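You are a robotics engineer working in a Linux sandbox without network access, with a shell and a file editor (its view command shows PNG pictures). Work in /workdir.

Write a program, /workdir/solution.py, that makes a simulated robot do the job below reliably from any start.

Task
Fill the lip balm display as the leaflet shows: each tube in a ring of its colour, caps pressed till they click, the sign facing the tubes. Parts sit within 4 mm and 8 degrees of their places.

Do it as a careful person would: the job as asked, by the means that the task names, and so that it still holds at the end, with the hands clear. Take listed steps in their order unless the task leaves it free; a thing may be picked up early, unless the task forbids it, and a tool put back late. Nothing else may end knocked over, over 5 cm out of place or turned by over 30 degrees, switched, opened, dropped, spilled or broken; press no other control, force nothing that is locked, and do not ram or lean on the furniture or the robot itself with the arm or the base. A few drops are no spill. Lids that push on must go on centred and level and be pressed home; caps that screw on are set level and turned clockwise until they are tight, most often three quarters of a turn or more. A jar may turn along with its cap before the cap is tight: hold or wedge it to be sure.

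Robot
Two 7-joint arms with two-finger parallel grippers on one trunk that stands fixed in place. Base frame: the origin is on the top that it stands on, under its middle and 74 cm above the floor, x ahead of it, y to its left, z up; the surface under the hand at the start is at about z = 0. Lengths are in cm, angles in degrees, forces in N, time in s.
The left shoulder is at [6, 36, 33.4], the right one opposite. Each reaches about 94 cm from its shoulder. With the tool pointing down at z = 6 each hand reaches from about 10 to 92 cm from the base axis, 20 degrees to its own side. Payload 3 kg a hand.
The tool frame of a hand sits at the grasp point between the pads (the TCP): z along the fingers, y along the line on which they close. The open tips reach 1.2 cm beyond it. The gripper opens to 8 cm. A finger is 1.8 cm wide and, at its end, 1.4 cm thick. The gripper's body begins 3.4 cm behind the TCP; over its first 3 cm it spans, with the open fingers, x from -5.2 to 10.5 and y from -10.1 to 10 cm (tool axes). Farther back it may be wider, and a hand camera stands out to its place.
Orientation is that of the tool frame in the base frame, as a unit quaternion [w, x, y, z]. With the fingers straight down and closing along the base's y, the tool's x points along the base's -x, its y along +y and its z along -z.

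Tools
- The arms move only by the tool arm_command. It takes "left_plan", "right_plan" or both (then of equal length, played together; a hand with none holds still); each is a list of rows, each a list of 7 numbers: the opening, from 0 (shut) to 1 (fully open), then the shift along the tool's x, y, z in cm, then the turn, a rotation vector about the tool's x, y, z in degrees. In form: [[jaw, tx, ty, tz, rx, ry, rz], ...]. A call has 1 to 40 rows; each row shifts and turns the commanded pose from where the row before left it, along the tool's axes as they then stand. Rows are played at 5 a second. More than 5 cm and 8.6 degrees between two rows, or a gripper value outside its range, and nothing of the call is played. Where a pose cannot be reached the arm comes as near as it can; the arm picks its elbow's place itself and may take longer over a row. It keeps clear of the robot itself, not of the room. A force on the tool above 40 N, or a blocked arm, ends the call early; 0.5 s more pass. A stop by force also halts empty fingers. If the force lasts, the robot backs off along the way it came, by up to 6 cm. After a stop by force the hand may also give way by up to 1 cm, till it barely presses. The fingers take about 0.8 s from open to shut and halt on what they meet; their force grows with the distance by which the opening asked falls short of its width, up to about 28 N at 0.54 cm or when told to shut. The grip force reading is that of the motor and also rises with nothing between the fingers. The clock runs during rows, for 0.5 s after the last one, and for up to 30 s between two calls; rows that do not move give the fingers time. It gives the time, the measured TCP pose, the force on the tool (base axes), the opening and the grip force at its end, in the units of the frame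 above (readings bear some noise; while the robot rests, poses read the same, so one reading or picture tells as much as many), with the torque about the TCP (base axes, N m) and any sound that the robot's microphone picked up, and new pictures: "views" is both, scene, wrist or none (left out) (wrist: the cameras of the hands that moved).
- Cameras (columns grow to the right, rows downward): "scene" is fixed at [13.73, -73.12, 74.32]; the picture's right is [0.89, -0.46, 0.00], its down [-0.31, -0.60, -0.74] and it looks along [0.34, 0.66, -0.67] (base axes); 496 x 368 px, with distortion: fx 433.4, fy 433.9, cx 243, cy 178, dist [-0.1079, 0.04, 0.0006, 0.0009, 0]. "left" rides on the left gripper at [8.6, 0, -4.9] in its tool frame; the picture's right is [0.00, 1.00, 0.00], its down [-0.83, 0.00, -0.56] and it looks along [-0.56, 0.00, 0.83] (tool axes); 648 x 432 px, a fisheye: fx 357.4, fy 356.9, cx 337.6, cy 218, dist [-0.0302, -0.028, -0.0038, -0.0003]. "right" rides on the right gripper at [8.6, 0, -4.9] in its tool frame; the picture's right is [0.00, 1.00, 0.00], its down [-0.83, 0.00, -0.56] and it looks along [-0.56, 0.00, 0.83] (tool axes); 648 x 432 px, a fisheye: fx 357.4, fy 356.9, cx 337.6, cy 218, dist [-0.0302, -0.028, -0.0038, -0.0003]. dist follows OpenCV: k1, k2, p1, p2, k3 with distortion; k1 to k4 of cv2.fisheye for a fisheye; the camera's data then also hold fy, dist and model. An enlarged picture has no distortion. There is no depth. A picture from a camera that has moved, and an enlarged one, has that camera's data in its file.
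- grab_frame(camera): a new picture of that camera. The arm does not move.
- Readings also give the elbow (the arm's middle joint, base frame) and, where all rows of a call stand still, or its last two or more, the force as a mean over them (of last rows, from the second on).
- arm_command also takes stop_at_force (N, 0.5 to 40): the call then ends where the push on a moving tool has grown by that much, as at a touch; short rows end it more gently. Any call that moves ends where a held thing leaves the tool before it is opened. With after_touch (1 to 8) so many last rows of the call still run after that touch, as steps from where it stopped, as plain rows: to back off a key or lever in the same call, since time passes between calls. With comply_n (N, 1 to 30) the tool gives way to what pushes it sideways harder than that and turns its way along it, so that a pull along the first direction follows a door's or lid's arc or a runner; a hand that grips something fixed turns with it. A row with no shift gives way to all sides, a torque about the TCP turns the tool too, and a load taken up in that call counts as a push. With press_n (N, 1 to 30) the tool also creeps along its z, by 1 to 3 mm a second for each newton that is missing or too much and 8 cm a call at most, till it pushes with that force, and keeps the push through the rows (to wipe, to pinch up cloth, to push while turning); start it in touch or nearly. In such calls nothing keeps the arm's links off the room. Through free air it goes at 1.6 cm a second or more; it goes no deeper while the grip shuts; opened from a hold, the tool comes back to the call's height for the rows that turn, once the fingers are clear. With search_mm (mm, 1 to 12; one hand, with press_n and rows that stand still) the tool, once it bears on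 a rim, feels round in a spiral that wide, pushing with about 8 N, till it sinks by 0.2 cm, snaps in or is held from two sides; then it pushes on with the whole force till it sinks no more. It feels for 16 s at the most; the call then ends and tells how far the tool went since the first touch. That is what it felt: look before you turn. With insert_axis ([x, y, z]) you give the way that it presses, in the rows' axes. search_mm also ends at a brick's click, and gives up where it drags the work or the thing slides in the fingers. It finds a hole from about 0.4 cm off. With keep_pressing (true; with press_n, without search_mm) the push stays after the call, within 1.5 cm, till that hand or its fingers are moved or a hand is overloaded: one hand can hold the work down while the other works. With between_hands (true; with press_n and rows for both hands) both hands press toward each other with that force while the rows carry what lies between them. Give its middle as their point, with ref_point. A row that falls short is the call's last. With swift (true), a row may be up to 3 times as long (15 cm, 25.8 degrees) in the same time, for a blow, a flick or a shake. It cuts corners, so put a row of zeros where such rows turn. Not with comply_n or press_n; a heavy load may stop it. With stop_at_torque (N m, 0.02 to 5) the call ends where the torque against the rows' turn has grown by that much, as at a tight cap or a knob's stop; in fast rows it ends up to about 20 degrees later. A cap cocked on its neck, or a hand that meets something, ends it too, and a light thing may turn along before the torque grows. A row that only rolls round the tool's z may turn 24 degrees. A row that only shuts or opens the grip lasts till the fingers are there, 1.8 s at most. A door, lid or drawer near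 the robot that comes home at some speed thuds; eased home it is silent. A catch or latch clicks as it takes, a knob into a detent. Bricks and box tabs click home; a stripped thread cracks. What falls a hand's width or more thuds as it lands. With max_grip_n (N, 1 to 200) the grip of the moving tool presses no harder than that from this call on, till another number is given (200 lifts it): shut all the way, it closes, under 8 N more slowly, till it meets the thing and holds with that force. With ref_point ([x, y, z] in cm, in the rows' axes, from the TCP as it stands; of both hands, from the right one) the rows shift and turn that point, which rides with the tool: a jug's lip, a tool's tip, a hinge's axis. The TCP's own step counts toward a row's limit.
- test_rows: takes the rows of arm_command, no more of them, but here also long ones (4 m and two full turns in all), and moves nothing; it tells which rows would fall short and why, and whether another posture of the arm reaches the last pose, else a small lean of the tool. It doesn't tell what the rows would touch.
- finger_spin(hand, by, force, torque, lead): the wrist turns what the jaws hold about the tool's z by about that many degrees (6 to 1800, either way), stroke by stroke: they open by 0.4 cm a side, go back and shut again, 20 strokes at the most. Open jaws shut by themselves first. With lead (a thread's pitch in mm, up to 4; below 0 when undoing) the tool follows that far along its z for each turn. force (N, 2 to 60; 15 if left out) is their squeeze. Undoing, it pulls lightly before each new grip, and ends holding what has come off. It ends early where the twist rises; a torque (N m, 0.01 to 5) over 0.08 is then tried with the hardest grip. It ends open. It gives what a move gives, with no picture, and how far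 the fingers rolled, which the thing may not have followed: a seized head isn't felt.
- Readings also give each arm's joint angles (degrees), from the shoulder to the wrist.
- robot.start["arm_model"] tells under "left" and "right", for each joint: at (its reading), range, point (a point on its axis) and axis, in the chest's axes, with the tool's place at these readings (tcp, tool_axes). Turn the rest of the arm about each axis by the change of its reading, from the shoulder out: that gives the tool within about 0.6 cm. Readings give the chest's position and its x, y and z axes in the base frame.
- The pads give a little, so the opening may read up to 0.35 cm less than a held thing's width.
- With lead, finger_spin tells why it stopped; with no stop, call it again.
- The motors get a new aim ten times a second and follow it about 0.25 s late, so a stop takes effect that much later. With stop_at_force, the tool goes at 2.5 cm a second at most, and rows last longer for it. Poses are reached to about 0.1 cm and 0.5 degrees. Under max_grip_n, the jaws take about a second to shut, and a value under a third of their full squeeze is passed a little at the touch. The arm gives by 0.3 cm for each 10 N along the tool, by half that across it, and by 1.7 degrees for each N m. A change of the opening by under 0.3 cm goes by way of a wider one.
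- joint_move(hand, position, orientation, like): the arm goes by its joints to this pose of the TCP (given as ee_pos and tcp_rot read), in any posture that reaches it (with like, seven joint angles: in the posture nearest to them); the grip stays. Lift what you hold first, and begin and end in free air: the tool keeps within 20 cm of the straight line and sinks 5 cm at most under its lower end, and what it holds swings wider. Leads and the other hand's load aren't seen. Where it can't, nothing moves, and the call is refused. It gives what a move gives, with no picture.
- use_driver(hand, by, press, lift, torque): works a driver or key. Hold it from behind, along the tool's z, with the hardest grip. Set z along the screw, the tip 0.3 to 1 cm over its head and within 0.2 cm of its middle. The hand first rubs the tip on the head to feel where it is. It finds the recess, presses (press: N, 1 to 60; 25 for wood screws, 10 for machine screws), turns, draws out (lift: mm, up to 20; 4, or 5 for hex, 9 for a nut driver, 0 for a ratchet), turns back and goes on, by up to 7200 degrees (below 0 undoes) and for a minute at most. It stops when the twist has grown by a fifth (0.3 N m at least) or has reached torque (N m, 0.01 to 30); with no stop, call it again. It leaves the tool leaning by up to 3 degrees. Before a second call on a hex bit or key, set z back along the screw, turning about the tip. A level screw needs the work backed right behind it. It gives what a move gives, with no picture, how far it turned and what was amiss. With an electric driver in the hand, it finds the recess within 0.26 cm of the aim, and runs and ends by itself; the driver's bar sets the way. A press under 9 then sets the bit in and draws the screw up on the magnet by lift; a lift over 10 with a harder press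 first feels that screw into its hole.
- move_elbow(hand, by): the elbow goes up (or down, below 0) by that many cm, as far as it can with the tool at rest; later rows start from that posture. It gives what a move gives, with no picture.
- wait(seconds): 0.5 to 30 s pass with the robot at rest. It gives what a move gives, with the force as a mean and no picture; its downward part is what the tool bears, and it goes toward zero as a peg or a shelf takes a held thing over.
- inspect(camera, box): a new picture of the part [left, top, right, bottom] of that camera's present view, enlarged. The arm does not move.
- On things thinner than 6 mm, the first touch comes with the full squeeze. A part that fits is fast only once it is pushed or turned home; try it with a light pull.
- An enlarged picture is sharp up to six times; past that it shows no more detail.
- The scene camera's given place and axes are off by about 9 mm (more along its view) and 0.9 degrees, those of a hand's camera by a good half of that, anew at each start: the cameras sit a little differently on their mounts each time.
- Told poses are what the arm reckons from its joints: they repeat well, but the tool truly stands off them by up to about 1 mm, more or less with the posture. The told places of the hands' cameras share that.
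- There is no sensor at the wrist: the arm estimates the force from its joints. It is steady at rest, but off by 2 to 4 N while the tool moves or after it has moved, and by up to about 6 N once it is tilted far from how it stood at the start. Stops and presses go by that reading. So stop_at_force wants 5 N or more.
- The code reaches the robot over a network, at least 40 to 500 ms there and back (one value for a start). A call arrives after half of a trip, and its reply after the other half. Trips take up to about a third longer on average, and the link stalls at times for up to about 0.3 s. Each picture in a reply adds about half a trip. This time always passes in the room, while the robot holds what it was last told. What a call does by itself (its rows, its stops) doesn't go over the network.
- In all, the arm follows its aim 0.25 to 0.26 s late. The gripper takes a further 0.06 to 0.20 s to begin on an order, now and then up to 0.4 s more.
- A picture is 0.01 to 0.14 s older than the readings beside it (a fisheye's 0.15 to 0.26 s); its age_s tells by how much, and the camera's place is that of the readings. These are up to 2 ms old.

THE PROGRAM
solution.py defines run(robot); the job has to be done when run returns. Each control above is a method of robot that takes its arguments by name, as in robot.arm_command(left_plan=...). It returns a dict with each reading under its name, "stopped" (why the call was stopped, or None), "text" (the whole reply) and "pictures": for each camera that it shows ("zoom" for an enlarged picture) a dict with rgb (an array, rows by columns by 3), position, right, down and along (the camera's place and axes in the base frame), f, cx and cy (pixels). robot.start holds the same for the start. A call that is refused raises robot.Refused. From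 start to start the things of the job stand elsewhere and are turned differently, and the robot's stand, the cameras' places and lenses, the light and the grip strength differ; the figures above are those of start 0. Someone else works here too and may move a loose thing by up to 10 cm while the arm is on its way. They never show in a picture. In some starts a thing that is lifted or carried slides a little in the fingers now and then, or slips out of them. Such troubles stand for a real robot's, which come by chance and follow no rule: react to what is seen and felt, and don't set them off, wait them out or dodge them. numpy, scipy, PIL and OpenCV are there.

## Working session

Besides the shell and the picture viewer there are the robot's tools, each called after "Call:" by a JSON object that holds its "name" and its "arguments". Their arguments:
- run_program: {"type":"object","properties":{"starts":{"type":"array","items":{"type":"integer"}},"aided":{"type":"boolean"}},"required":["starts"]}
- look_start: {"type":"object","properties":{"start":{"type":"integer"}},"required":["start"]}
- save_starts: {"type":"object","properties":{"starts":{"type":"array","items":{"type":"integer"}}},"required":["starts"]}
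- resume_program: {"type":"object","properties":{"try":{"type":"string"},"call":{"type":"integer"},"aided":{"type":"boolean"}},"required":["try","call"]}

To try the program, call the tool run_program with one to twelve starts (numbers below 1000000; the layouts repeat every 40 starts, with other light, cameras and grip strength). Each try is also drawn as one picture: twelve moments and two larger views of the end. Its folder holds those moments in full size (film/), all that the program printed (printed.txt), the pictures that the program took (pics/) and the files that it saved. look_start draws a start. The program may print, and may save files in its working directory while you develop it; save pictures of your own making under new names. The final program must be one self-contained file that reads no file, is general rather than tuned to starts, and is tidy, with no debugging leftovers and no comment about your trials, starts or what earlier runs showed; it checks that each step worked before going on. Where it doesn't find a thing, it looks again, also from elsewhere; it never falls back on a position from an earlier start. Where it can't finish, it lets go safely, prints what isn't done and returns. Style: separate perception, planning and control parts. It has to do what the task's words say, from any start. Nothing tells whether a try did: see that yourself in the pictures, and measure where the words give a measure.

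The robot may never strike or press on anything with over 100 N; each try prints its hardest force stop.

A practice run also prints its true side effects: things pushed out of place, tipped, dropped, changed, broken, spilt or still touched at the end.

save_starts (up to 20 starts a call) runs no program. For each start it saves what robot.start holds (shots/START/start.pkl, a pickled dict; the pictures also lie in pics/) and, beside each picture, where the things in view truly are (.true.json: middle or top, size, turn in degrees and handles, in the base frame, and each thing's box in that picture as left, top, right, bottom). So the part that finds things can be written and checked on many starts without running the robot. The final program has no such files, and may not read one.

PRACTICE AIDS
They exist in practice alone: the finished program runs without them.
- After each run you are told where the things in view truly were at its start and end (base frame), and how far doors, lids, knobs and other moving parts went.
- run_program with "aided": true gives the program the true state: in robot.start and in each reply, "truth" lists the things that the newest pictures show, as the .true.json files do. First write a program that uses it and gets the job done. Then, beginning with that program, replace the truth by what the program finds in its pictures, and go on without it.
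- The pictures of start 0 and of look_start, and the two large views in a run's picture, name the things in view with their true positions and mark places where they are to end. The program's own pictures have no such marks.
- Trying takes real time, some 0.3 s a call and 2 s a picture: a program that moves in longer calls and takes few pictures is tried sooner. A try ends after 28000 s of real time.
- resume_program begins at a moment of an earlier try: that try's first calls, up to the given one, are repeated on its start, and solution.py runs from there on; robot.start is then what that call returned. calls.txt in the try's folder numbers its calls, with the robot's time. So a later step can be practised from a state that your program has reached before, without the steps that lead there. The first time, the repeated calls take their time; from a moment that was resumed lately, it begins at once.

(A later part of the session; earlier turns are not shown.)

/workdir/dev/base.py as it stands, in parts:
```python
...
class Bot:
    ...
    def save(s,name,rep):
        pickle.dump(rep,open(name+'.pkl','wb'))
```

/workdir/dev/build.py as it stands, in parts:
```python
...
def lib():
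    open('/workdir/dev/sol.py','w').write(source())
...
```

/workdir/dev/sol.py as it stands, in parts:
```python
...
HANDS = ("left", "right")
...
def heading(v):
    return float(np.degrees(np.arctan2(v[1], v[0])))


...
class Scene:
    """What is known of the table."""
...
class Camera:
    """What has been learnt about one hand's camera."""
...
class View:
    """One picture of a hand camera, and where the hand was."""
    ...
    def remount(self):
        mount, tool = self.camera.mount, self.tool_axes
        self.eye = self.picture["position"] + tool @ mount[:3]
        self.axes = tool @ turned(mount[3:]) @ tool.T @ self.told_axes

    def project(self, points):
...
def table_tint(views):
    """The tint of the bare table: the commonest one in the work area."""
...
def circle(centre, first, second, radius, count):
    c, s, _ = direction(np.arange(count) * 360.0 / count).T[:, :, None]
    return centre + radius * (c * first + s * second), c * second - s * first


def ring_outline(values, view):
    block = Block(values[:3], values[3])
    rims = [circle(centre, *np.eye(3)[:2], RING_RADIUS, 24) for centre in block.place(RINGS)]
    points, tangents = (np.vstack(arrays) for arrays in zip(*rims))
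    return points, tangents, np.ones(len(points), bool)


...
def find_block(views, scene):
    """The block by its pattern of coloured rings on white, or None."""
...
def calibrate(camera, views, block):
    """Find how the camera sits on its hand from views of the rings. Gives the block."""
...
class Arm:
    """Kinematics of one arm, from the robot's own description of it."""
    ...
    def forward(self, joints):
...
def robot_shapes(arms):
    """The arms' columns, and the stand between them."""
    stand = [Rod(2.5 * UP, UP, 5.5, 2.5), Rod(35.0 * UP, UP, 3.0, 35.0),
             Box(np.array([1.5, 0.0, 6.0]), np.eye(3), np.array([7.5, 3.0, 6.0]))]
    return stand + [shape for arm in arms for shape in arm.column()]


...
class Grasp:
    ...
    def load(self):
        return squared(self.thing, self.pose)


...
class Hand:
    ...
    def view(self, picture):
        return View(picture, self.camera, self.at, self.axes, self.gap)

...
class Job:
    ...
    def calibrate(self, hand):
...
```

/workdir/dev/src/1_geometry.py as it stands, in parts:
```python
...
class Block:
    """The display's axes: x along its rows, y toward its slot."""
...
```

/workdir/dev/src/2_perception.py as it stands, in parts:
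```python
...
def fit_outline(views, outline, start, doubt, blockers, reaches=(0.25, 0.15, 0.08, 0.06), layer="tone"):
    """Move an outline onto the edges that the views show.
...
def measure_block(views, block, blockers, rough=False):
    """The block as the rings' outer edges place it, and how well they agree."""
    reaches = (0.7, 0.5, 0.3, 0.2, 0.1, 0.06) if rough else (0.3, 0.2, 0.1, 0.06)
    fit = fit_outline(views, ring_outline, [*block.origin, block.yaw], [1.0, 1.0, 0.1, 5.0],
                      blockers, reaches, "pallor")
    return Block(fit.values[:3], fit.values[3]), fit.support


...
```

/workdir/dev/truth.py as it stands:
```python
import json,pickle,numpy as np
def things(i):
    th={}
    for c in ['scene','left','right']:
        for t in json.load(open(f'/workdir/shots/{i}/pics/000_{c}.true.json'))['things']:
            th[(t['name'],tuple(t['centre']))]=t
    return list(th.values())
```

```bash
cd /workdir/dev && cat src/4_control.py rec.py x1.py build.py tsurvey.py; ls /workdir/runs; cat /workdir/runs/011_start53/log.txt; cat /workdir/runs/011_start53/calls.txt | cut -c1-600
```

```text
# =============================================================================
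# Control
# =============================================================================

class Trouble(Exception):
    """A step did not go as planned."""


class Hand:
    """Moves one arm and takes its camera's pictures."""

    def __init__(self, robot, name):
        self.robot, self.name = robot, name
        self.arm = Arm(name, robot.start["arm_model"][name], np.array(robot.start["chest position"]))
        self.camera = Camera()
        self.reading = robot.start
        self.opening = 8.0
        self.load = None
        self.parked = False
        self.first_view = self.view(robot.start["pictures"][name])

    @property
    def at(self):
        return np.array(self.reading[f"{self.name}_ee_pos"])

    @property
    def axes(self):
        w, x, y, z = self.reading[f"{self.name}_tcp_rot"]
        return Rotation.from_quat([x, y, z, w]).as_matrix()

    @property
    def gap(self):
        return self.reading[f"{self.name}_finger_gap"]

    @property
    def force(self):
        return np.array(self.reading[f"{self.name}_ft_force"])

    @property
    def joints(self):
        return np.array(self.reading[f"{self.name}_joint angles"])

    @property
    def pose(self):
        yaw = heading(self.axes[:, 1]) - 90.0
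        fingers = self.axes[:, 2] @ about_z(yaw)
        return Pose(self.at, yaw, float(np.degrees(np.arctan2(-fingers[0], -fingers[2]))))

    def rows(self, poses, step, turn=8.3):
        """Rows from where the tool is through the poses."""
        rows, at, axes = [], self.at, self.axes
        for pose in poses:
            spin = Rotation.from_matrix(axes.T @ pose.axes).as_rotvec(degrees=True)
            count = int(max(norms(pose.at - at) / step, norms(spin) / turn)) + 1
            for _ in range(count):
                rows.append([self.opening / 8.0, *((pose.at - at) @ axes / count), *(spin / count)])
                axes = axes @ turned(spin / count)
            at = pose.at
        return [[float(value) for value in row] for row in rows]

    def still(self, count):
        return [[self.opening / 8.0, 0.0, 0.0, 0.0, 0.0, 0.0, 0.0]] * count

    def play(self, rows, **options):
        """Play rows. Gives the reason if they were stopped."""
        self.parked = False
        for first in range(0, len(rows), 40):
            self.reading = self.robot.arm_command(**{f"{self.name}_plan": rows[first:first + 40]},
                                                  views="none", **options)
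            if self.reading["stopped"]:
                break
        return self.reading["stopped"]

    def move(self, *poses, step=4.6, **options):
        return self.play(self.rows(poses, step), **options)

    def go(self, *poses, step=4.6):
        """Move through free air, and make sure that the tool got there."""
        stopped = self.move(*poses, step=step)
        if self.load is not None and self.gap < width_across(self.load) * 0.5:
            self.load = None
            raise Trouble("the part slipped from the fingers")
        if stopped:
            raise Trouble(f"the {self.name} arm was stopped: {stopped}")
        if norms(self.at - poses[-1].at) > 0.8:
            raise Trouble(f"the {self.name} arm fell short")

    def set_opening(self, opening):
        self.opening = float(np.clip(opening, 0.0, 8.0))
        self.play(self.still(2))

    def reaches(self, poses):
        rows = self.rows(poses, 60.0, 100.0)
        return "every row is in reach" in self.robot.test_rows(**{f"{self.name}_plan": rows})["text"]

    def view(self, picture):
        return View(picture, self.camera, self.at, self.axes, self.gap)

    def look(self, target=None, radius=None):
        """The whole picture, or an enlarged one of radius round target, once the arm is at rest."""
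        self.play(self.still(1))
        if target is None:
            return self.view(self.robot.grab_frame(camera=self.name)["pictures"][self.name])
        first = self.first_view
        local = (target - self.at) @ self.axes
        middle = first.project(first.tool_at + first.tool_axes @ local)
        half = int(np.clip(first.focal[0] * radius / norms(local - LENS), 54, 214))
        column, row = np.clip(middle, half, np.array(first.size[::-1]) - half).astype(int)
        box = [int(v) for v in (column - half, row - half, column + half, row + half)]
        return self.view(self.robot.inspect(camera=self.name, box=box)["pictures"]["zoom"])


class Job:
    """Does the steps of the leaflet in order, and checks each of them."""
    SURVEY = [(52.0, 42.0), (38.0, 42.0), (24.0, 42.0), (24.0, 14.0), (38.0, 14.0), (52.0, 14.0)]

    def __init__(self, robot):
        self.hands = {name: Hand(robot, name) for name in HANDS}
        arms = [hand.arm for hand in self.hands.values()]
        self.scene = Scene(robot_shapes(arms))
        self.planner = Planner(arms, self.scene)

    # --- Getting about ---

    def travel(self, hand, goal, carried=None):
        legs = self.planner.route(hand.arm, hand.pose, goal, max(hand.opening, hand.gap), hand.load, carried)
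        if legs is None:
            raise Trouble("there is no free way")
        for leg in legs:
            if len(leg) > 1 or norms(leg[0].at - hand.at) > 0.3:
                hand.go(*leg)

    def fly(self, hand, goal):
        """Go to a pose high over the table, where nothing stands."""
        if hand.at[2] < 28.0:
            self.travel(hand, self.lifted(hand))
        hand.go(*hand.arm.sweep(hand.pose, goal))

    @staticmethod
    def lifted(hand):
        """A pose high up near the hand's own, where the arm has room."""
        radius, azimuth, twist = hand.arm.polar(hand.pose)
        at = hand.arm.shoulder + np.clip(radius, 40.0, 62.0) * direction(azimuth)
        return Pose(at, azimuth + twist).at_height(30.0)

    def park(self, hand):
        if not hand.parked:
            side = np.sign(hand.arm.shoulder[1])
            self.fly(hand, Pose(hand.arm.shoulder + 40.0 * direction(50.0 * side), 50.0 * side).at_height(32.0))
            hand.parked = True

    def take_turn(self, hand):
        for other in self.hands.values():
            if other is not hand:
                self.park(other)

    # --- Looking ---

    def survey_views(self):
        views = []
        for hand in sorted(self.hands.values(), key=lambda h: h.parked):
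            self.take_turn(hand)
            side = np.sign(hand.arm.shoulder[1])
            for x, y in self.SURVEY[::1 if hand.parked else -1]:
                pose = Pose(np.array([x, y * side, 38.0]), 0.0, 30.0)
                self.fly(hand, pose.shifted(-pose.axes @ LENS))
                views.append(hand.look())
        return views

    def calibrate(self, hand):
        self.take_turn(hand)
        middle, views = self.scene.block.place([0.0, -1.0, 3.8]), []
        for pose in self.planner.viewpoints(hand.arm, middle, (21.0, 26.0), 4):
            self.travel(hand, pose)
            views.append(hand.look(middle, 10.0))
        self.scene.block, support = calibrate(hand.camera, views, self.scene.block)
        return support

    def read_table(self, views):
        scene = self.scene
        for view in views:
            view.remount()
        scene.colours = ring_colours(views, scene.block)
        scene.sign = find_sign(views, scene)
        scene.holder = scene.sign.holder() if scene.sign else None
        scene.leaflet = None
        scene.leaflet = find_leaflet(views, scene)
        scene.trays = find_trays(views, scene)
        scene.loose = find_parts(views, scene)
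        scene.clutter = find_clutter(views, scene)

    def get_to_know(self):
        views = self.survey_views()
        for hand in self.hands.values():
            hand.camera.table_tint = table_tint([view for view in views if view.camera is hand.camera])
        self.scene.block = find_block(views, self.scene)
        self.scene.leaflet = find_leaflet(views, self.scene)
        for hand in sorted(self.hands.values(), key=lambda h: h.parked):
            self.calibrate(hand)
        return views


# ---- development harness ----
import pickle as _pk, time as _tm, traceback as _tb
np.set_printoptions(precision=2, suppress=True, linewidth=200)
_log = open('log.txt', 'w')
def log(*a):
    print(*a, file=_log, flush=True)
class Recorder:
    def __init__(s, robot):
        s.r = robot; s.start = robot.start; s.Refused = robot.Refused; s.n = 0; s.last = robot.start; s.k = 0
        _pk.dump(robot.start, open('start.pkl', 'wb'))
    def __getattr__(s, name):
        def call(**kw):
            rep = getattr(s.r, name)(**kw); s.k += 1
            if 'left_ee_pos' in rep: s.last = rep
            if rep.get('pictures'):
                _pk.dump(dict(s.last, pictures=rep['pictures'], truth=rep.get('truth'), kw=kw), open(f'p{s.n:03d}.pkl', 'wb'))
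                log(f'  #{s.k} picture p{s.n:03d}', kw); s.n += 1
            elif name == 'test_rows':
                if 'every row' not in rep['text']: log(f'  #{s.k} test', rep['text'][:400])
            else:
                h = 'left' if 'left_plan' in kw or kw.get('hand') == 'left' else 'right'
                rows = kw.get(h + '_plan', [])
                extra = [l for l in rep['text'].split('\n') if not l.startswith(('left_', 'right_', 't:', 'chest'))]
                if len(rows) != 1 or any(rows[0][1:]) or extra:
                    log(f'  #{s.k} t{rep["t"]:.0f}', name[:3], h[0], len(rows), {k: v for k, v in kw.items() if 'plan' not in k and k != 'views'} or '',
                        rep[h + '_ee_pos'], 'F', rep[h + '_ft_force'], 'g', rep[h + '_finger_gap'], 'q', [round(q) for q in rep[h + '_joint angles']], *extra)
            return rep
        return call
def run(robot):
    job = Job(Recorder(robot))
    try: job.get_to_know()
    except Exception: log(_tb.format_exc()); print(_tb.format_exc()[-600:])
    for h in job.hands.values(): print(h.name, h.camera.mount)
import glob,sys
def source(extra=()):
    return ''.join(open(f).read() for f in sorted(glob.glob('/workdir/dev/src/*.py')))+''.join(open('/workdir/dev/'+f).read() for f in extra)
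def lib():
    open('/workdir/dev/sol.py','w').write(source())
if __name__=='__main__':
    lib(); open('/workdir/solution.py','w').write(source(sys.argv[1:]))
import build; build.lib()
from sol import *
import pickle,time,sys
from truth import things
np.set_printoptions(precision=2, suppress=True, linewidth=200)
def q2R(q): return Rotation.from_quat([*q[1:],q[0]]).as_matrix()
def mkview(r,cams,h=None):
    k=list(r['pictures'])[0]; h=h or k
    return View(r['pictures'][k],cams[h],np.array(r[h+'_ee_pos']),q2R(r[h+'_tcp_rot']),r[h+'_finger_gap'])
ROBOT=[Rod(np.array([6,y,20.]),UP,8.,20) for y in (36,-36)]
def survey(s):
    cams={h:Camera() for h in HANDS}
    R=[pickle.load(open(f'/workdir/runs/009_start{s}/s{k}.pkl','rb')) for k in range(8)]
    V=[mkview(r,cams) for r in R]; sc=Scene(ROBOT); T=[time.time()]
    for h in HANDS: cams[h].table_tint=table_tint([v for v in V if v.camera is cams[h]])
    sc.block=find_block(V,sc); T.append(time.time())
    tr={(t['name'],tuple(t['centre'])):t for r in R for t in r['truth']}.values()
    tb=[t for t in tr if t['name']=='display block'][0]
    print(s,'block',sc.block.origin[:2]-tb['centre'][:2],wrap(sc.block.yaw-tb['yaw']),end=' ')
    # stand-in for the real calibration: block fixed at the truth
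    for h in HANDS:
        cam=cams[h]; vs=[v for v in V if v.camera is cam]
        def outline(values, view):
            cam.mount = values[4:]; view.remount(); return ring_outline(values, view)
        f=fit_outline(vs,outline,[*tb['centre'][:2],0,tb['yaw'],0,0,0,0,0,0],[.02,.02,.02,1]+[.5]*3+[1.]*3,[],(1.1,0.9,0.7,0.5,0.3,0.2,0.1),'pallor'); cam.mount=f.values[4:]
        for v in vs: v.remount()
        print(round(f.support,2),end=' ')
    sc.block=Block(f.values[:3],f.values[3]); sc.colours=ring_colours(V,sc.block); print(''.join(c[0] for c in sc.colours),end=' ');T.append(time.time())
    sc.sign=find_sign(V,sc); T.append(time.time()); ts=[t for t in tr if 'sign' in t['name']][0]
    if sc.sign: sc.holder=sc.sign.holder(); print('sign',sc.sign.centre-ts['centre'],round(wrap(sc.sign.yaw-ts['yaw']),1),end=' ')
    sc.leaflet=find_leaflet(V,sc); sc.trays=find_trays(V,sc); T.append(time.time())
    sc.loose=find_parts(V,sc); T.append(time.time())
    sc.clutter=find_clutter(V,sc); T.append(time.time()); print('t',np.diff(T))
    good=[];bad=[];left=[t for t in tr if 'balm' in t['name'] and 'sign' not in t['name']]
    for p in sc.loose:
        m=[t for t in left if np.linalg.norm(p.centre-t['centre'])<.8 and (p.colour in t['name'] or p.kind=='cap'==t['name'][-3:]) and (t['tilt']<20)==p.upright]
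        if m: left.remove(m[0]); good.append((p.score,np.linalg.norm(p.centre-m[0]['centre'])))
        else: bad.append(p)
    good=np.array(good); print('   found',len(good),'min scores',np.sort(good[:,0])[:3],'max err',good[:,1].max().round(2),'missed',[(t['name'],t['centre']) for t in left],'false',[(p.name,p.centre,p.upright,round(p.score,2)) for p in bad])
    return sc,V
def draw(sc,V):
    P=Grid.plane(0.); im=np.zeros(Grid.SHAPE+(3,)); n=np.zeros(Grid.SHAPE)
    for v in V:
        m=v.sample(v.open_to([]),P)*np.exp(-np.linalg.norm(P-v.eye,axis=-1)/2+20); im+=v.sample(v.picture['rgb'].astype(np.float32),P)*m[...,None]; n+=m
    im=im/(n[...,None]+1e-30)
    for k,g in enumerate(sc.clutter.gaps): im[(g<0)&(ndimage.minimum_filter(-g,3)<0)]=[(0,0,255),(0,255,255),(0,255,0),(255,255,0),(255,0,0)][k]
    for s in sc.solids():
        d=s.distance(P+.6*UP); im[(d<0)&(d>-.3)]=(255,0,255)
    return np.clip(im,0,255).astype(np.uint8)[::-1,::-1,::-1]
if __name__=='__main__':
    ims=[draw(*survey(int(s))) for s in sys.argv[1:]]
    while len(ims)%2: ims.append(ims[0]*0)
    cv2.imwrite('v.png',cv2.resize(np.vstack([np.hstack(ims[i:i+2]) for i in range(0,len(ims),2)]),None,fx=1.6,fy=1.6))
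003_start4
004_start0
005_start0
006_start0
007_start0
008_start0
009_start0
009_start1
009_start10
009_start11
009_start13
009_start14
009_start2
009_start3
009_start4
009_start5
009_start7
009_start9
010_start4
011_start40
011_start42
011_start45
011_start49
011_start53
011_start57
011_start64
011_start65
011_start66
  #1 t4 arm r 17  [31.69, -66.69, 31.95] F [-1.5, -0.7, -0.3] g 7.99 q [-21, -28, -27, 146, -14, 60, 11] right joints allow a turn about the tool's z of: [120.0, -260.0]
  #2 t5 arm l 1  [59.13, 26.78, 29.97] F [-1.1, -1.2, -0.7] g 7.99 q [6, 0, 3, 123, 0, 56, 10] left joints allow a turn about the tool's z of: [210.0, -100.0]
  #3 t7 arm l 4  [56.58, 18.84, 29.8] F [0.2, -2.0, -0.3] g 7.99 q [10, 10, 7, 108, 5, 80, 16] left joints allow a turn about the tool's z of: [230.0, -100.0] the left wrist leant on something, up to 136 N hardest press of base, trunk or arm so far: 46 N stops so far: 1 stopped in row 4 (left hand): the arm was blocked (hand on something outside); the commanded pose is now the measured one
Traceback (most recent call last):
  File "solution.py", line 1627, in run
    try: job.get_to_know()
         ~~~~~~~~~~~~~~~^^
  File "solution.py", line 1587, in get_to_know
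    views = self.survey_views()
  File "solution.py", line 1560, in survey_views
    self.fly(hand, pose.shifted(-pose.axes @ LENS))
    ~~~~~~~~^^^^^^^^^^^^^^^^^^^^^^^^^^^^^^^^^^^^^^^
  File "solution.py", line 1531, in fly
    hand.go(*hand.arm.sweep(hand.pose, goal))
    ~~~~~~~^^^^^^^^^^^^^^^^^^^^^^^^^^^^^^^^^^
  File "solution.py", line 1478, in go
    raise Trouble(f"the {self.name} arm was stopped: {stopped}")
<run_path>.Trouble: the left arm was stopped: stopped in row 4 (left hand): the arm was blocked (hand on something outside); the commanded pose is now the measured one

1 4.2 s arm_command
2 5.0 s arm_command
3 7.2 s arm_command
```

```bash
cd /workdir/runs && ls 011_start53 011_start53/film 011_start53/pics; for s in 53 57 64; do tail -n +1 011_start$s/log.txt | head -4 | cut -c1-330; done; for s in 40 42 45 49 65 66; do head -4 011_start$s/log.txt | cut -c1-200; done
```

```text
011_start53:
calls.txt
film
film.png
log.txt
pics
printed.txt
solution.py
start.pkl

011_start53/film:
00_0s.png
01_0s.png
02_0s.png
03_7s.png
04_7s.png
05_7s.png
06_7s.png
07_7s.png
08_7s.png
09_7s.png
10_7s.png
11_7s.png

011_start53/pics:
000_left.json
000_left.png
000_right.json
000_right.png
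000_scene.json
000_scene.png
  #1 t4 arm r 17  [31.69, -66.69, 31.95] F [-1.5, -0.7, -0.3] g 7.99 q [-21, -28, -27, 146, -14, 60, 11] right joints allow a turn about the tool's z of: [120.0, -260.0]
  #2 t5 arm l 1  [59.13, 26.78, 29.97] F [-1.1, -1.2, -0.7] g 7.99 q [6, 0, 3, 123, 0, 56, 10] left joints allow a turn about the tool's z of: [210.0, -100.0]
  #3 t7 arm l 4  [56.58, 18.84, 29.8] F [0.2, -2.0, -0.3] g 7.99 q [10, 10, 7, 108, 5, 80, 16] left joints allow a turn about the tool's z of: [230.0, -100.0] the left wrist leant on something, up to 136 N hardest press of base, trunk or arm so far: 46 N stops so far: 1 stopped in row 4 (left hand): the arm was blocked (hand on 
Traceback (most recent call last):
Traceback (most recent call last):
Traceback (most recent call last):
  File "solution.py", line 1627, in run
  #1 t4 arm r 15  [31.63, -66.66, 32.02] F [0.4, -0.7, -1.5] g 8.01 q [-25, -28, -24, 146, -12, 60, 10] right joints allow a turn about the tool's z of: [120.0, -260.0]
```

```bash
cd /workdir/runs && python -c "
from PIL import Image
fs=['011_start53/film/11_7s.png','011_start57/film/'+sorted(__import__('os').listdir('011_start57/film'))[-1],'011_start64/film/'+sorted(__import__('os').listdir('011_start64/film'))[-1],'011_start40/film/'+sorted(__import__('os').listdir('011_start40/film'))[1]]
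ims=[Image.open(f).convert('RGB') for f in fs]; print([i.size for i in ims])
w,h=ims[0].size
o=Image.new('RGB',(2*w,2*h))
for k,i in enumerate(ims): o.paste(i,((k%2)*w,(k//2)*h))
o.save('/workdir/dev/v.png')"
```

```text
[(640, 400), (640, 400), (640, 400), (640, 400)]
```

View /workdir/dev/v.png

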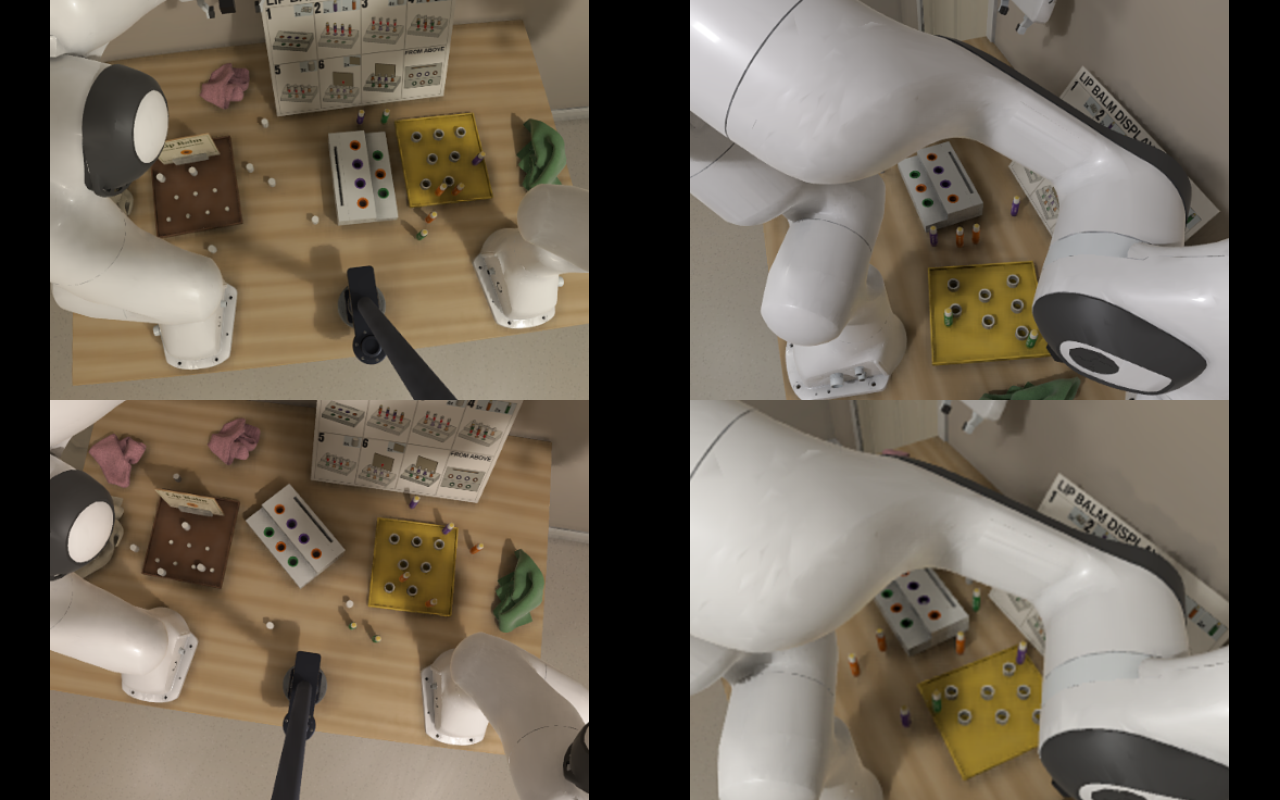

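```bash
cd /workdir/dev && cat > t1.py <<'E'
import build; build.lib()
from sol import *
import pickle,glob
np.set_printoptions(precision=1, suppress=True, linewidth=200)
st=pickle.load(open('/workdir/runs/011_start53/start.pkl','rb'))
a=Arm('left',st['arm_model']['left'],np.array(st['chest position']))
for q in ([10, 10, 7, 108, 5, 80, 16],[18, 13, 4, 104, 7, 83, 20],[9, 10, 9, 106, 5, 84, 17],[12, 21, 9, 93, 7, 94, 20]):
    at,ax,P,D=a.forward(np.array(q,float)); print(at,'p20',at-20*ax[:,2],'p26',at-26*ax[:,2],'J6',P[5],'J7',P[6])
for s in range(40):
    st=pickle.load(open(f'/workdir/shots/{s}/start.pkl','rb'))
    print(s,np.array(st['left_ee_pos']),np.array(st['right_ee_pos']),end=' | ' if s%2==0 else '\n')
E
python t1.py; cat truth.py | head -30; cat /workdir/shots/13/pics/*scene.true.json | python -c "
import json,sys
d=json.load(sys.stdin); print(type(d)); print([ (t['name'],t.get('centre'),t.get('size'),t.get('yaw')) for t in (d if isinstance(d,list) else d['things']) if 'balm' not in t['name']])"
```

```text
[56.6 18.8 30.1] p20 [63.1 19.1 49. ] p26 [65.  19.2 54.7] J6 [55.3 21.5 52.4] J7 [59.8 19.  39.6]
[55.5 13.5 30. ] p20 [62.8 13.5 48.6] p26 [65.  13.5 54.2] J6 [55.4 16.5 52.3] J7 [59.2 13.5 39.3]
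[55.9 18.1 31.4] p20 [63.  18.1 50.1] p26 [65.1 18.1 55.7] J6 [55.4 20.7 53.7] J7 [59.4 18.1 40.8]
[57.1 14.  30. ] p20 [67.  14.  47.4] p26 [70.  14.  52.6] J6 [60.1 17.  52. ] J7 [62.1 14.  38.7]
0 [52.6 13.5 29.9] [ 64.8 -24.7  34. ] | 1 [65.9 20.8 32.8] [ 49.4 -33.7  30.1]
2 [55.3  8.6 31.5] [ 45.7 -30.7  28.5] | 3 [55.1 35.1 31.1] [ 62.6 -17.1  26.4]
4 [45.8 37.8 34.4] [ 58.6 -11.4  30.4] | 5 [47.7 28.9 27.9] [ 65.9 -20.8  30.3]
6 [48.9 17.6 30.6] [ 51.  -19.7  35.3] | 7 [68.4 13.4 27.1] [ 53.6 -32.7  26.8]
8 [59.8 21.4 26.9] [ 54.9 -37.8  27.3] | 9 [50.8 28.  27.6] [ 54.5 -12.8  27.4]
10 [38.  46.2 31.6] [56.9  0.3 34.4] | 11 [50.  38.9 36.2] [ 58.9 -11.7  29.6]
12 [59.6 17.4 29.4] [ 56.8 -28.5  34.4] | 13 [54.9 20.9 28.1] [ 61.1 -29.6  33.5]
14 [51.8 35.  33.9] [ 57.2 -14.4  30.4] | 15 [58.8 34.6 33. ] [ 66.6 -13.   35.9]
16 [59.7 32.4 33.6] [ 65.4 -23.2  34. ] | 17 [62.2 10.4 26.7] [ 58.2 -34.2  29.5]
18 [55.6  6.3 34.5] [ 50.4 -44.4  25.3] | 19 [60.8 27.7 34.8] [ 50.1 -24.9  25.3]
20 [56.4 21.1 30.1] [ 64.4 -24.9  32.8] | 21 [49.2 24.9 26.4] [ 54.9 -21.1  35. ]
22 [59.8 25.9 31.6] [ 49.4 -20.8  30.1] | 23 [65.  16.8 28.9] [ 60.  -34.6  31.6]
24 [53.5 34.  28.3] [ 59.3 -19.6  25.6] | 25 [51.3 19.2 30.1] [ 46.9 -30.7  30.6]
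26 [59.4 21.  31.9] [ 49.6 -26.1  27.5] | 27 [45.5 49.5 30.4] [55.7 -5.7 26.5]
28 [54.1 39.8 27.7] [ 58.3 -13.7  35. ] | 29 [66.5 10.8 29.9] [ 57.2 -38.8  26. ]
30 [51.4 22.  31.8] [ 60.7 -29.4  29.2] | 31 [59.8 29.4 27. ] [ 61.1 -25.2  26. ]
32 [65.6 16.8 27.4] [ 45.  -26.2  33.6] | 33 [58.3 31.2 35.6] [ 55.2 -14.6  32.5]
34 [56.1 31.1 33. ] [ 49.4 -15.5  32.1] | 35 [54.3 11.4 27.4] [ 56.8 -29.2  26.1]
36 [61.1 30.8 33.2] [ 50.2 -23.4  28.6] | 37 [57.6 16.7 28.6] [ 63.3 -28.2  26.9]
38 [57.6  8.8 35.7] [ 55.1 -38.4  27.3] | 39 [56.4 30.4 33.6] [ 58.2 -25.4  33.6]
import json,pickle,numpy as np
def things(i):
    th={}
    for c in ['scene','left','right']:
        for t in json.load(open(f'/workdir/shots/{i}/pics/000_{c}.true.json'))['things']:
            th[(t['name'],tuple(t['centre']))]=t
    return list(th.values())
<class 'dict'>
[('display block', [28.8, -4.4, 2.3], [21.0, 13.6, 4.6], -1.0)]
```

```bash
cd /workdir/dev && cat > tcal.py <<'E'
import build; build.lib()
from sol import *
import pickle,time,sys,glob
np.set_printoptions(precision=2, suppress=True, linewidth=200)
def q2R(q): return Rotation.from_quat([*q[1:],q[0]]).as_matrix()
def mkview(r,cams):
    k=list(r['pictures'])[0]; h=r['kw']['camera']
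    return View(r['pictures'][k],cams[h],np.array(r[h+'_ee_pos']),q2R(r[h+'_tcp_rot']),r[h+'_finger_gap'])
def load(d):
    st=pickle.load(open(f'/workdir/runs/{d}/start.pkl','rb'))
    arms=[Arm(h,st['arm_model'][h],np.array(st['chest position'])) for h in HANDS]
    cams={h:Camera() for h in HANDS}
    R=[pickle.load(open(f,'rb')) for f in sorted(glob.glob(f'/workdir/runs/{d}/p0*.pkl'))[:20]]
    V=[mkview(r,cams) for r in R]; sc=Scene(robot_shapes(arms))
    for h in HANDS: cams[h].table_tint=table_tint([v for v in V[:12] if v.camera is cams[h]])
    return st,arms,cams,R,V,sc
def overlay(v,pts,col=(255,0,0),im=None):
    im=v.picture['rgb'].copy() if im is None else im
    for p in v.project(pts): cv2.circle(im,tuple((p*16).astype(int).tolist()),16,col,-1,cv2.LINE_AA,4)
    return im
if __name__=='__main__':
  for d in sys.argv[1:]:
    st,arms,cams,R,V,sc=load(d)
    b0=find_block(V[:12],sc)
    tb=[t for r in R if r['truth'] for t in r['truth'] if t['name']=='display block']
    print(d,'first',b0.origin,b0.yaw,'true',(tb[0]['centre'],tb[0]['yaw']) if tb else None)
    ims=[]
    for h in HANDS:
        vs=[v for v in V[12:] if v.camera is cams[h]]
        b,sup=calibrate(cams[h],vs,b0)
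        for v in vs: v.remount()
        print('  ',h,cams[h].mount,b.origin,round(b.yaw,2),round(sup,2),[round(heading(v.tool_axes[:,1])-90) for v in vs])
        ims.append(np.hstack([cv2.resize(overlay(v,ring_outline(np.array([*b.origin,b.yaw]),v)[0]),(420,420)) for v in vs]))
    cv2.imwrite('v.png',np.vstack(ims)[...,::-1])
E
OMP_NUM_THREADS=1 python tcal.py 010_start4 011_start40 011_start42 011_start45 011_start49 011_start65 011_start66
```

```text
010_start4 first [42.   16.25  0.  ] 176.0 true ([41.8, 16.8, 2.3], 177.0)
   left [ 0.3   0.08  0.2  -0.08  0.12 -0.56] [41.75 16.85  0.03] 177.04 1.0 [-200, -100, -20, 80]
   right [ 0.58 -0.   -0.9  -0.37 -0.08 -0.23] [41.73 16.79 -0.06] 177.08 1.0 [-60, 20, -260, -160]
011_start40 first [36.  -5.5  0. ] -88.0 true ([35.5, -5.5, 2.3], -90.0)
   left [ 0.75 -0.01 -0.3   0.18 -0.27  0.33] [35.46 -5.52  0.03] -89.94 0.98 [-240, -160, -60, 20]
   right [ 0.79  0.05 -1.02  0.08  0.24 -0.39] [35.56 -5.47 -0.02] -90.07 0.98 [-40, 40, -220, -140]
011_start42 first [ 30.   -10.25   0.  ] 92.0 true ([30.0, -10.4, 2.3], 91.0)
   left [-0.09  0.13 -0.29 -0.06  0.23 -0.01] [ 29.93 -10.29   0.06] 91.35 1.0 [-240, -160, -60, 20]
   right [-0.29  0.19  1.46  0.1  -0.28 -0.48] [ 30.   -10.42  -0.04] 91.5 1.0 [-60, 40, -220, -140]
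011_start45 first [42.    0.25  0.  ] -64.0 true ([41.9, 0.3, 2.3], -65.0)
   left [ 0.16  0.64  0.62  0.17 -0.14  0.52] [41.9   0.27  0.13] -65.53 1.0 [-240, -160, -60, 20]
   right [ 0.15 -0.23  0.26  0.27 -0.24  0.35] [41.9   0.42 -0.09] -64.96 0.91 [-80, 0, -260, -180]
011_start49 first [18.5  3.   0. ] -120.0 true ([18.6, 3.0, 2.3], -119.0)
   left [ 0.24  0.28 -0.15  0.   -0.11  0.57] [18.56  3.05  0.07] -119.11 1.0 [-240, -160, -80, 20]
   right [-0.38 -0.24  0.46 -0.1  -0.41  0.73] [18.62  2.97  0.01] -119.78 1.0 [-40, 60, -200, -120]
011_start65 first [33.25  2.    0.  ] -8.0 true ([33.3, 2.0, 2.3], -9.0)
   left [ 0.2  -0.09 -0.24 -0.26 -0.03 -0.14] [33.31  2.1   0.06] -9.35 1.0 [-240, -160, -60, 20]
   right [-0.35  0.21  0.71 -0.28 -0.06 -0.2 ] [33.39  2.14 -0.07] -9.28 1.0 [-80, 0, -260, -180]
011_start66 first [41.25 -6.    0.  ] 68.0 true ([41.5, -6.2, 2.3], 67.0)
   left [ 0.97 -0.07 -0.42  0.25  0.17 -0.26] [41.44 -6.2   0.03] 66.96 1.0 [-240, -160, -60, 20]
   right [ 0.25 -0.12 -0.11  0.12 -0.58 -0.15] [41.52 -6.17  0.01] 67.6 1.0 [-80, 0, -260, -180]
```

View /workdir/dev/v.png

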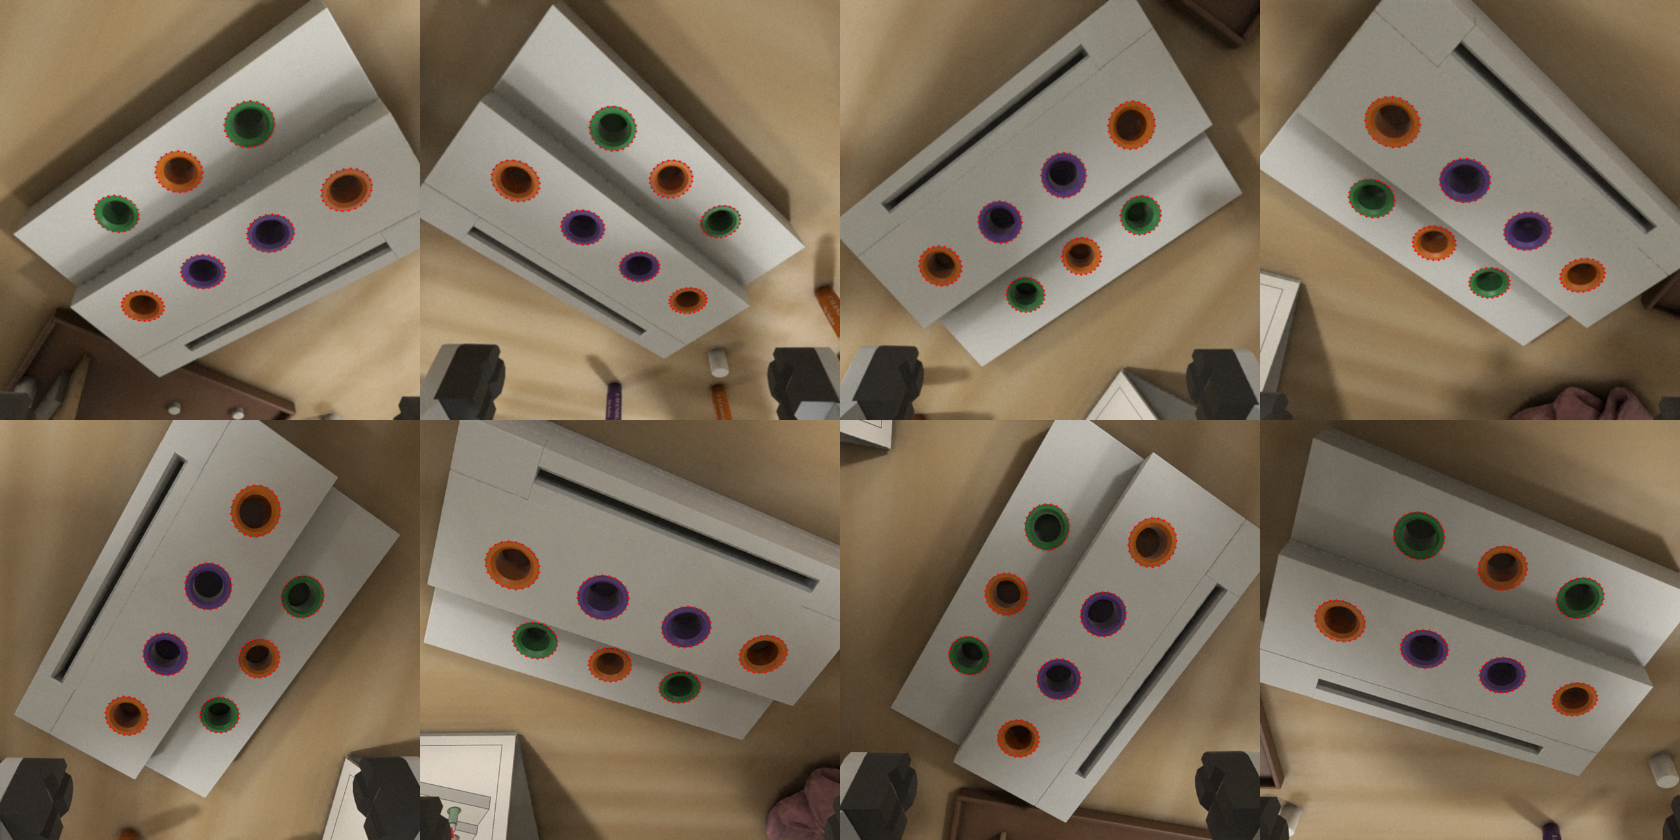

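```bash
cd /workdir/dev && cat > t2.py <<'E'
from tcal import *
import pickle
for d in sys.argv[1:]:
    st,arms,cams,R,V,sc=load(d)
    b0=find_block(V[:12],sc)
    tb=[t for r in R if r['truth'] for t in r['truth'] if t['name']=='display block']
    print(d,'true',(tb[0]['centre'],tb[0]['yaw']) if tb else None)
    out={}
    for h in HANDS:
        cam=cams[h]
        vs=[v for v in V[12:] if v.camera is cam]
        b,sup=calibrate(cam,vs,b0)
        m0=cam.mount.copy()
        vs=[v for v in V if v.camera is cam]
        def outline(values, view):
            cam.mount = values[4:]; view.remount(); return ring_outline(values, view)
        t=time.time()
        f=fit_outline(vs,outline,[*b.origin,b.yaw,*cam.mount],[1,1,.1,5]+[.5]*3+[1.]*3,[],(0.5,0.3,0.2,0.1,0.06),'pallor'); cam.mount=f.values[4:]
        for v in vs: v.remount()
        print('  ',h,m0,b.origin,round(b.yaw,2),'->',cam.mount,f.values[:4],round(f.support,2),round(time.time()-t,1))
        res=[]
        for v in vs:
            bb,s=measure_block([v],Block(f.values[:3],f.values[3]),[])
            if s>.5: res.append([*(bb.origin-f.values[:3]),bb.yaw-f.values[3]])
        print('      per view',np.round(np.array(res)[:,:2].ravel(),2))
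        out[h]=(cam.mount,Block(f.values[:3],f.values[3]))
    pickle.dump(out,open(f'/workdir/runs/{d}/cal.pkl','wb'))
E
OMP_NUM_THREADS=1 python t2.py 010_start4 011_start40 011_start42 011_start45 011_start49 011_start65 011_start66
```

```text
010_start4 true ([41.8, 16.8, 2.3], 177.0)
   left [ 0.3   0.08  0.2  -0.08  0.12 -0.56] [41.75 16.85  0.03] 177.04 -> [ 0.38  0.04  0.34 -0.12 -0.19 -0.67] [ 41.75  16.85  -0.03 177.12] 0.93 0.5
      per view [-0.07 -0.04 -0.03 -0.02 -0.02 -0.   -0.05 -0.07 -0.02 -0.06  0.   -0.02  0.02 -0.    0.   -0.    0.02 -0.01 -0.01 -0.  ]
   right [ 0.58 -0.   -0.9  -0.37 -0.08 -0.23] [41.73 16.79 -0.06] 177.08 -> [ 0.58 -0.01 -0.9  -0.4  -0.09 -0.22] [ 41.73  16.79  -0.06 177.05] 0.96 0.3
      per view [ 0.01 -0.01  0.01  0.02 -0.04  0.02 -0.   -0.01  0.01  0.01  0.   -0.    0.03  0.  ]
011_start40 true ([35.5, -5.5, 2.3], -90.0)
   left [ 0.75 -0.01 -0.3   0.18 -0.27  0.33] [35.46 -5.52  0.03] -89.94 -> [ 0.75 -0.13 -0.3  -0.02 -0.28  0.15] [ 35.45  -5.52   0.05 -89.85] 0.88 0.5
      per view [-0.03 -0.12 -0.02 -0.09  0.01 -0.09  0.04 -0.21 -0.05 -0.22  0.01  0.01  0.   -0.02 -0.01 -0.01 -0.    0.02]
   right [ 0.79  0.05 -1.02  0.08  0.24 -0.39] [35.56 -5.47 -0.02] -90.07 -> [ 0.78 -0.06 -1.06 -0.08  0.28 -0.57] [ 35.56  -5.47  -0.01 -89.98] 0.84 0.3
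      per view [-0.15  0.25  0.02  0.19  0.07 -0.02  0.03 -0.04 -0.07 -0.02 -0.01 -0.03  0.01 -0.   -0.02  0.    0.01  0.01  0.01 -0.  ]
011_start42 true ([30.0, -10.4, 2.3], 91.0)
   left [-0.09  0.13 -0.29 -0.06  0.23 -0.01] [ 29.93 -10.29   0.06] 91.35 -> [-0.06  0.09 -0.28 -0.12  0.12 -0.1 ] [ 29.93 -10.3    0.1   91.4 ] 0.95 0.3
      per view [-0.08 -0.12 -0.03 -0.09 -0.01 -0.1   0.01  0.01 -0.   -0.    0.01 -0.   -0.    0.01]
   right [-0.29  0.19  1.46  0.1  -0.28 -0.48] [ 30.   -10.42  -0.04] 91.5 -> [-0.24  0.15  1.46 -0.17 -0.43 -0.27] [ 30.   -10.42  -0.01  91.17] 0.98 0.4
      per view [-0.02  0.06  0.    0.02  0.03  0.05 -0.02 -0.03 -0.04 -0.04  0.03  0.    0.    0.01  0.01 -0.   -0.01  0.01  0.02  0.01]
011_start45 true ([41.9, 0.3, 2.3], -65.0)
   left [ 0.16  0.64  0.62  0.17 -0.14  0.52] [41.9   0.27  0.13] -65.53 -> [ 0.17  0.52  0.6   0.13 -0.15  0.08] [ 41.9    0.28   0.16 -65.1 ] 0.94 0.4
      per view [ 0.   -0.05  0.   -0.07  0.   -0.08  0.08 -0.09  0.02 -0.18 -0.05 -0.13  0.01  0.   -0.01 -0.01 -0.01 -0.01 -0.01  0.02]
   right [ 0.15 -0.23  0.26  0.27 -0.24  0.35] [41.9   0.42 -0.09] -64.96 -> [ 0.17 -0.29  0.28  0.06 -0.28  0.39] [ 41.9    0.41  -0.1  -65.09] 0.79 0.4
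      per view [-0.13  0.08 -0.03  0.04  0.04  0.15  0.07 -0.04 -0.01 -0.05 -0.06 -0.03 -0.01 -0.   -0.02  0.02  0.02  0.01 -0.03 -0.02]
011_start49 true ([18.6, 3.0, 2.3], -119.0)
   left [ 0.24  0.28 -0.15  0.   -0.11  0.57] [18.56  3.05  0.07] -119.11 -> [ 0.27  0.23 -0.12 -0.19 -0.22  0.65] [  18.56    3.04    0.08 -119.28] 0.93 0.3
      per view [-0.09 -0.07 -0.08 -0.07  0.02 -0.12 -0.01 -0.28  0.    0.02 -0.01  0.    0.01 -0.   -0.01  0.  ]
   right [-0.38 -0.24  0.46 -0.1  -0.41  0.73] [18.62  2.97  0.01] -119.78 -> [-0.38 -0.4   0.38 -0.33 -0.36  0.38] [  18.63    2.96    0.05 -119.49] 0.97 0.3
      per view [-0.    0.08  0.02 -0.07 -0.04 -0.01 -0.02 -0.01 -0.    0.02  0.   -0.01  0.03  0.04]
011_start65 true ([33.3, 2.0, 2.3], -9.0)
   left [ 0.2  -0.09 -0.24 -0.26 -0.03 -0.14] [33.31  2.1   0.06] -9.35 -> [ 0.22 -0.05 -0.25 -0.17 -0.08 -0.11] [33.31  2.1   0.09 -9.35] 0.96 0.5
      per view [-0.03 -0.    0.01 -0.02 -0.01 -0.03  0.04  0.1  -0.   -0.05  0.   -0.13  0.01 -0.   -0.01 -0.01  0.01  0.   -0.01  0.  ]
   right [-0.35  0.21  0.71 -0.28 -0.06 -0.2 ] [33.39  2.14 -0.07] -9.28 -> [-0.35  0.21  0.72 -0.46 -0.07  0.05] [33.39  2.13 -0.08 -9.57] 0.98 0.4
      per view [ 0.01  0.08  0.03  0.05  0.05  0.1   0.02 -0.01 -0.04 -0.02 -0.02 -0.01 -0.01 -0.01  0.01  0.01 -0.02 -0.01  0.    0.01]
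011_start66 true ([41.5, -6.2, 2.3], 67.0)
   left [ 0.97 -0.07 -0.42  0.25  0.17 -0.26] [41.44 -6.2   0.03] 66.96 -> [ 0.98 -0.19 -0.4   0.23  0.13 -0.73] [41.43 -6.2   0.04 67.41] 0.84 0.5
      per view [-0.07 -0.12  0.03 -0.15 -0.03 -0.05  0.13 -0.12  0.06 -0.2  -0.01 -0.29 -0.01 -0.01  0.02  0.01 -0.   -0.01  0.03  0.01]
   right [ 0.25 -0.12 -0.11  0.12 -0.58 -0.15] [41.52 -6.17  0.01] 67.6 -> [ 0.26 -0.05 -0.1   0.08 -0.63  0.21] [41.52 -6.16  0.02 67.23] 0.98 0.5
      per view [-0.07  0.09 -0.04  0.1   0.1   0.1   0.01 -0.02 -0.02  0.01 -0.01 -0.02  0.01 -0.    0.01 -0.    0.   -0.   -0.    0.01]
```

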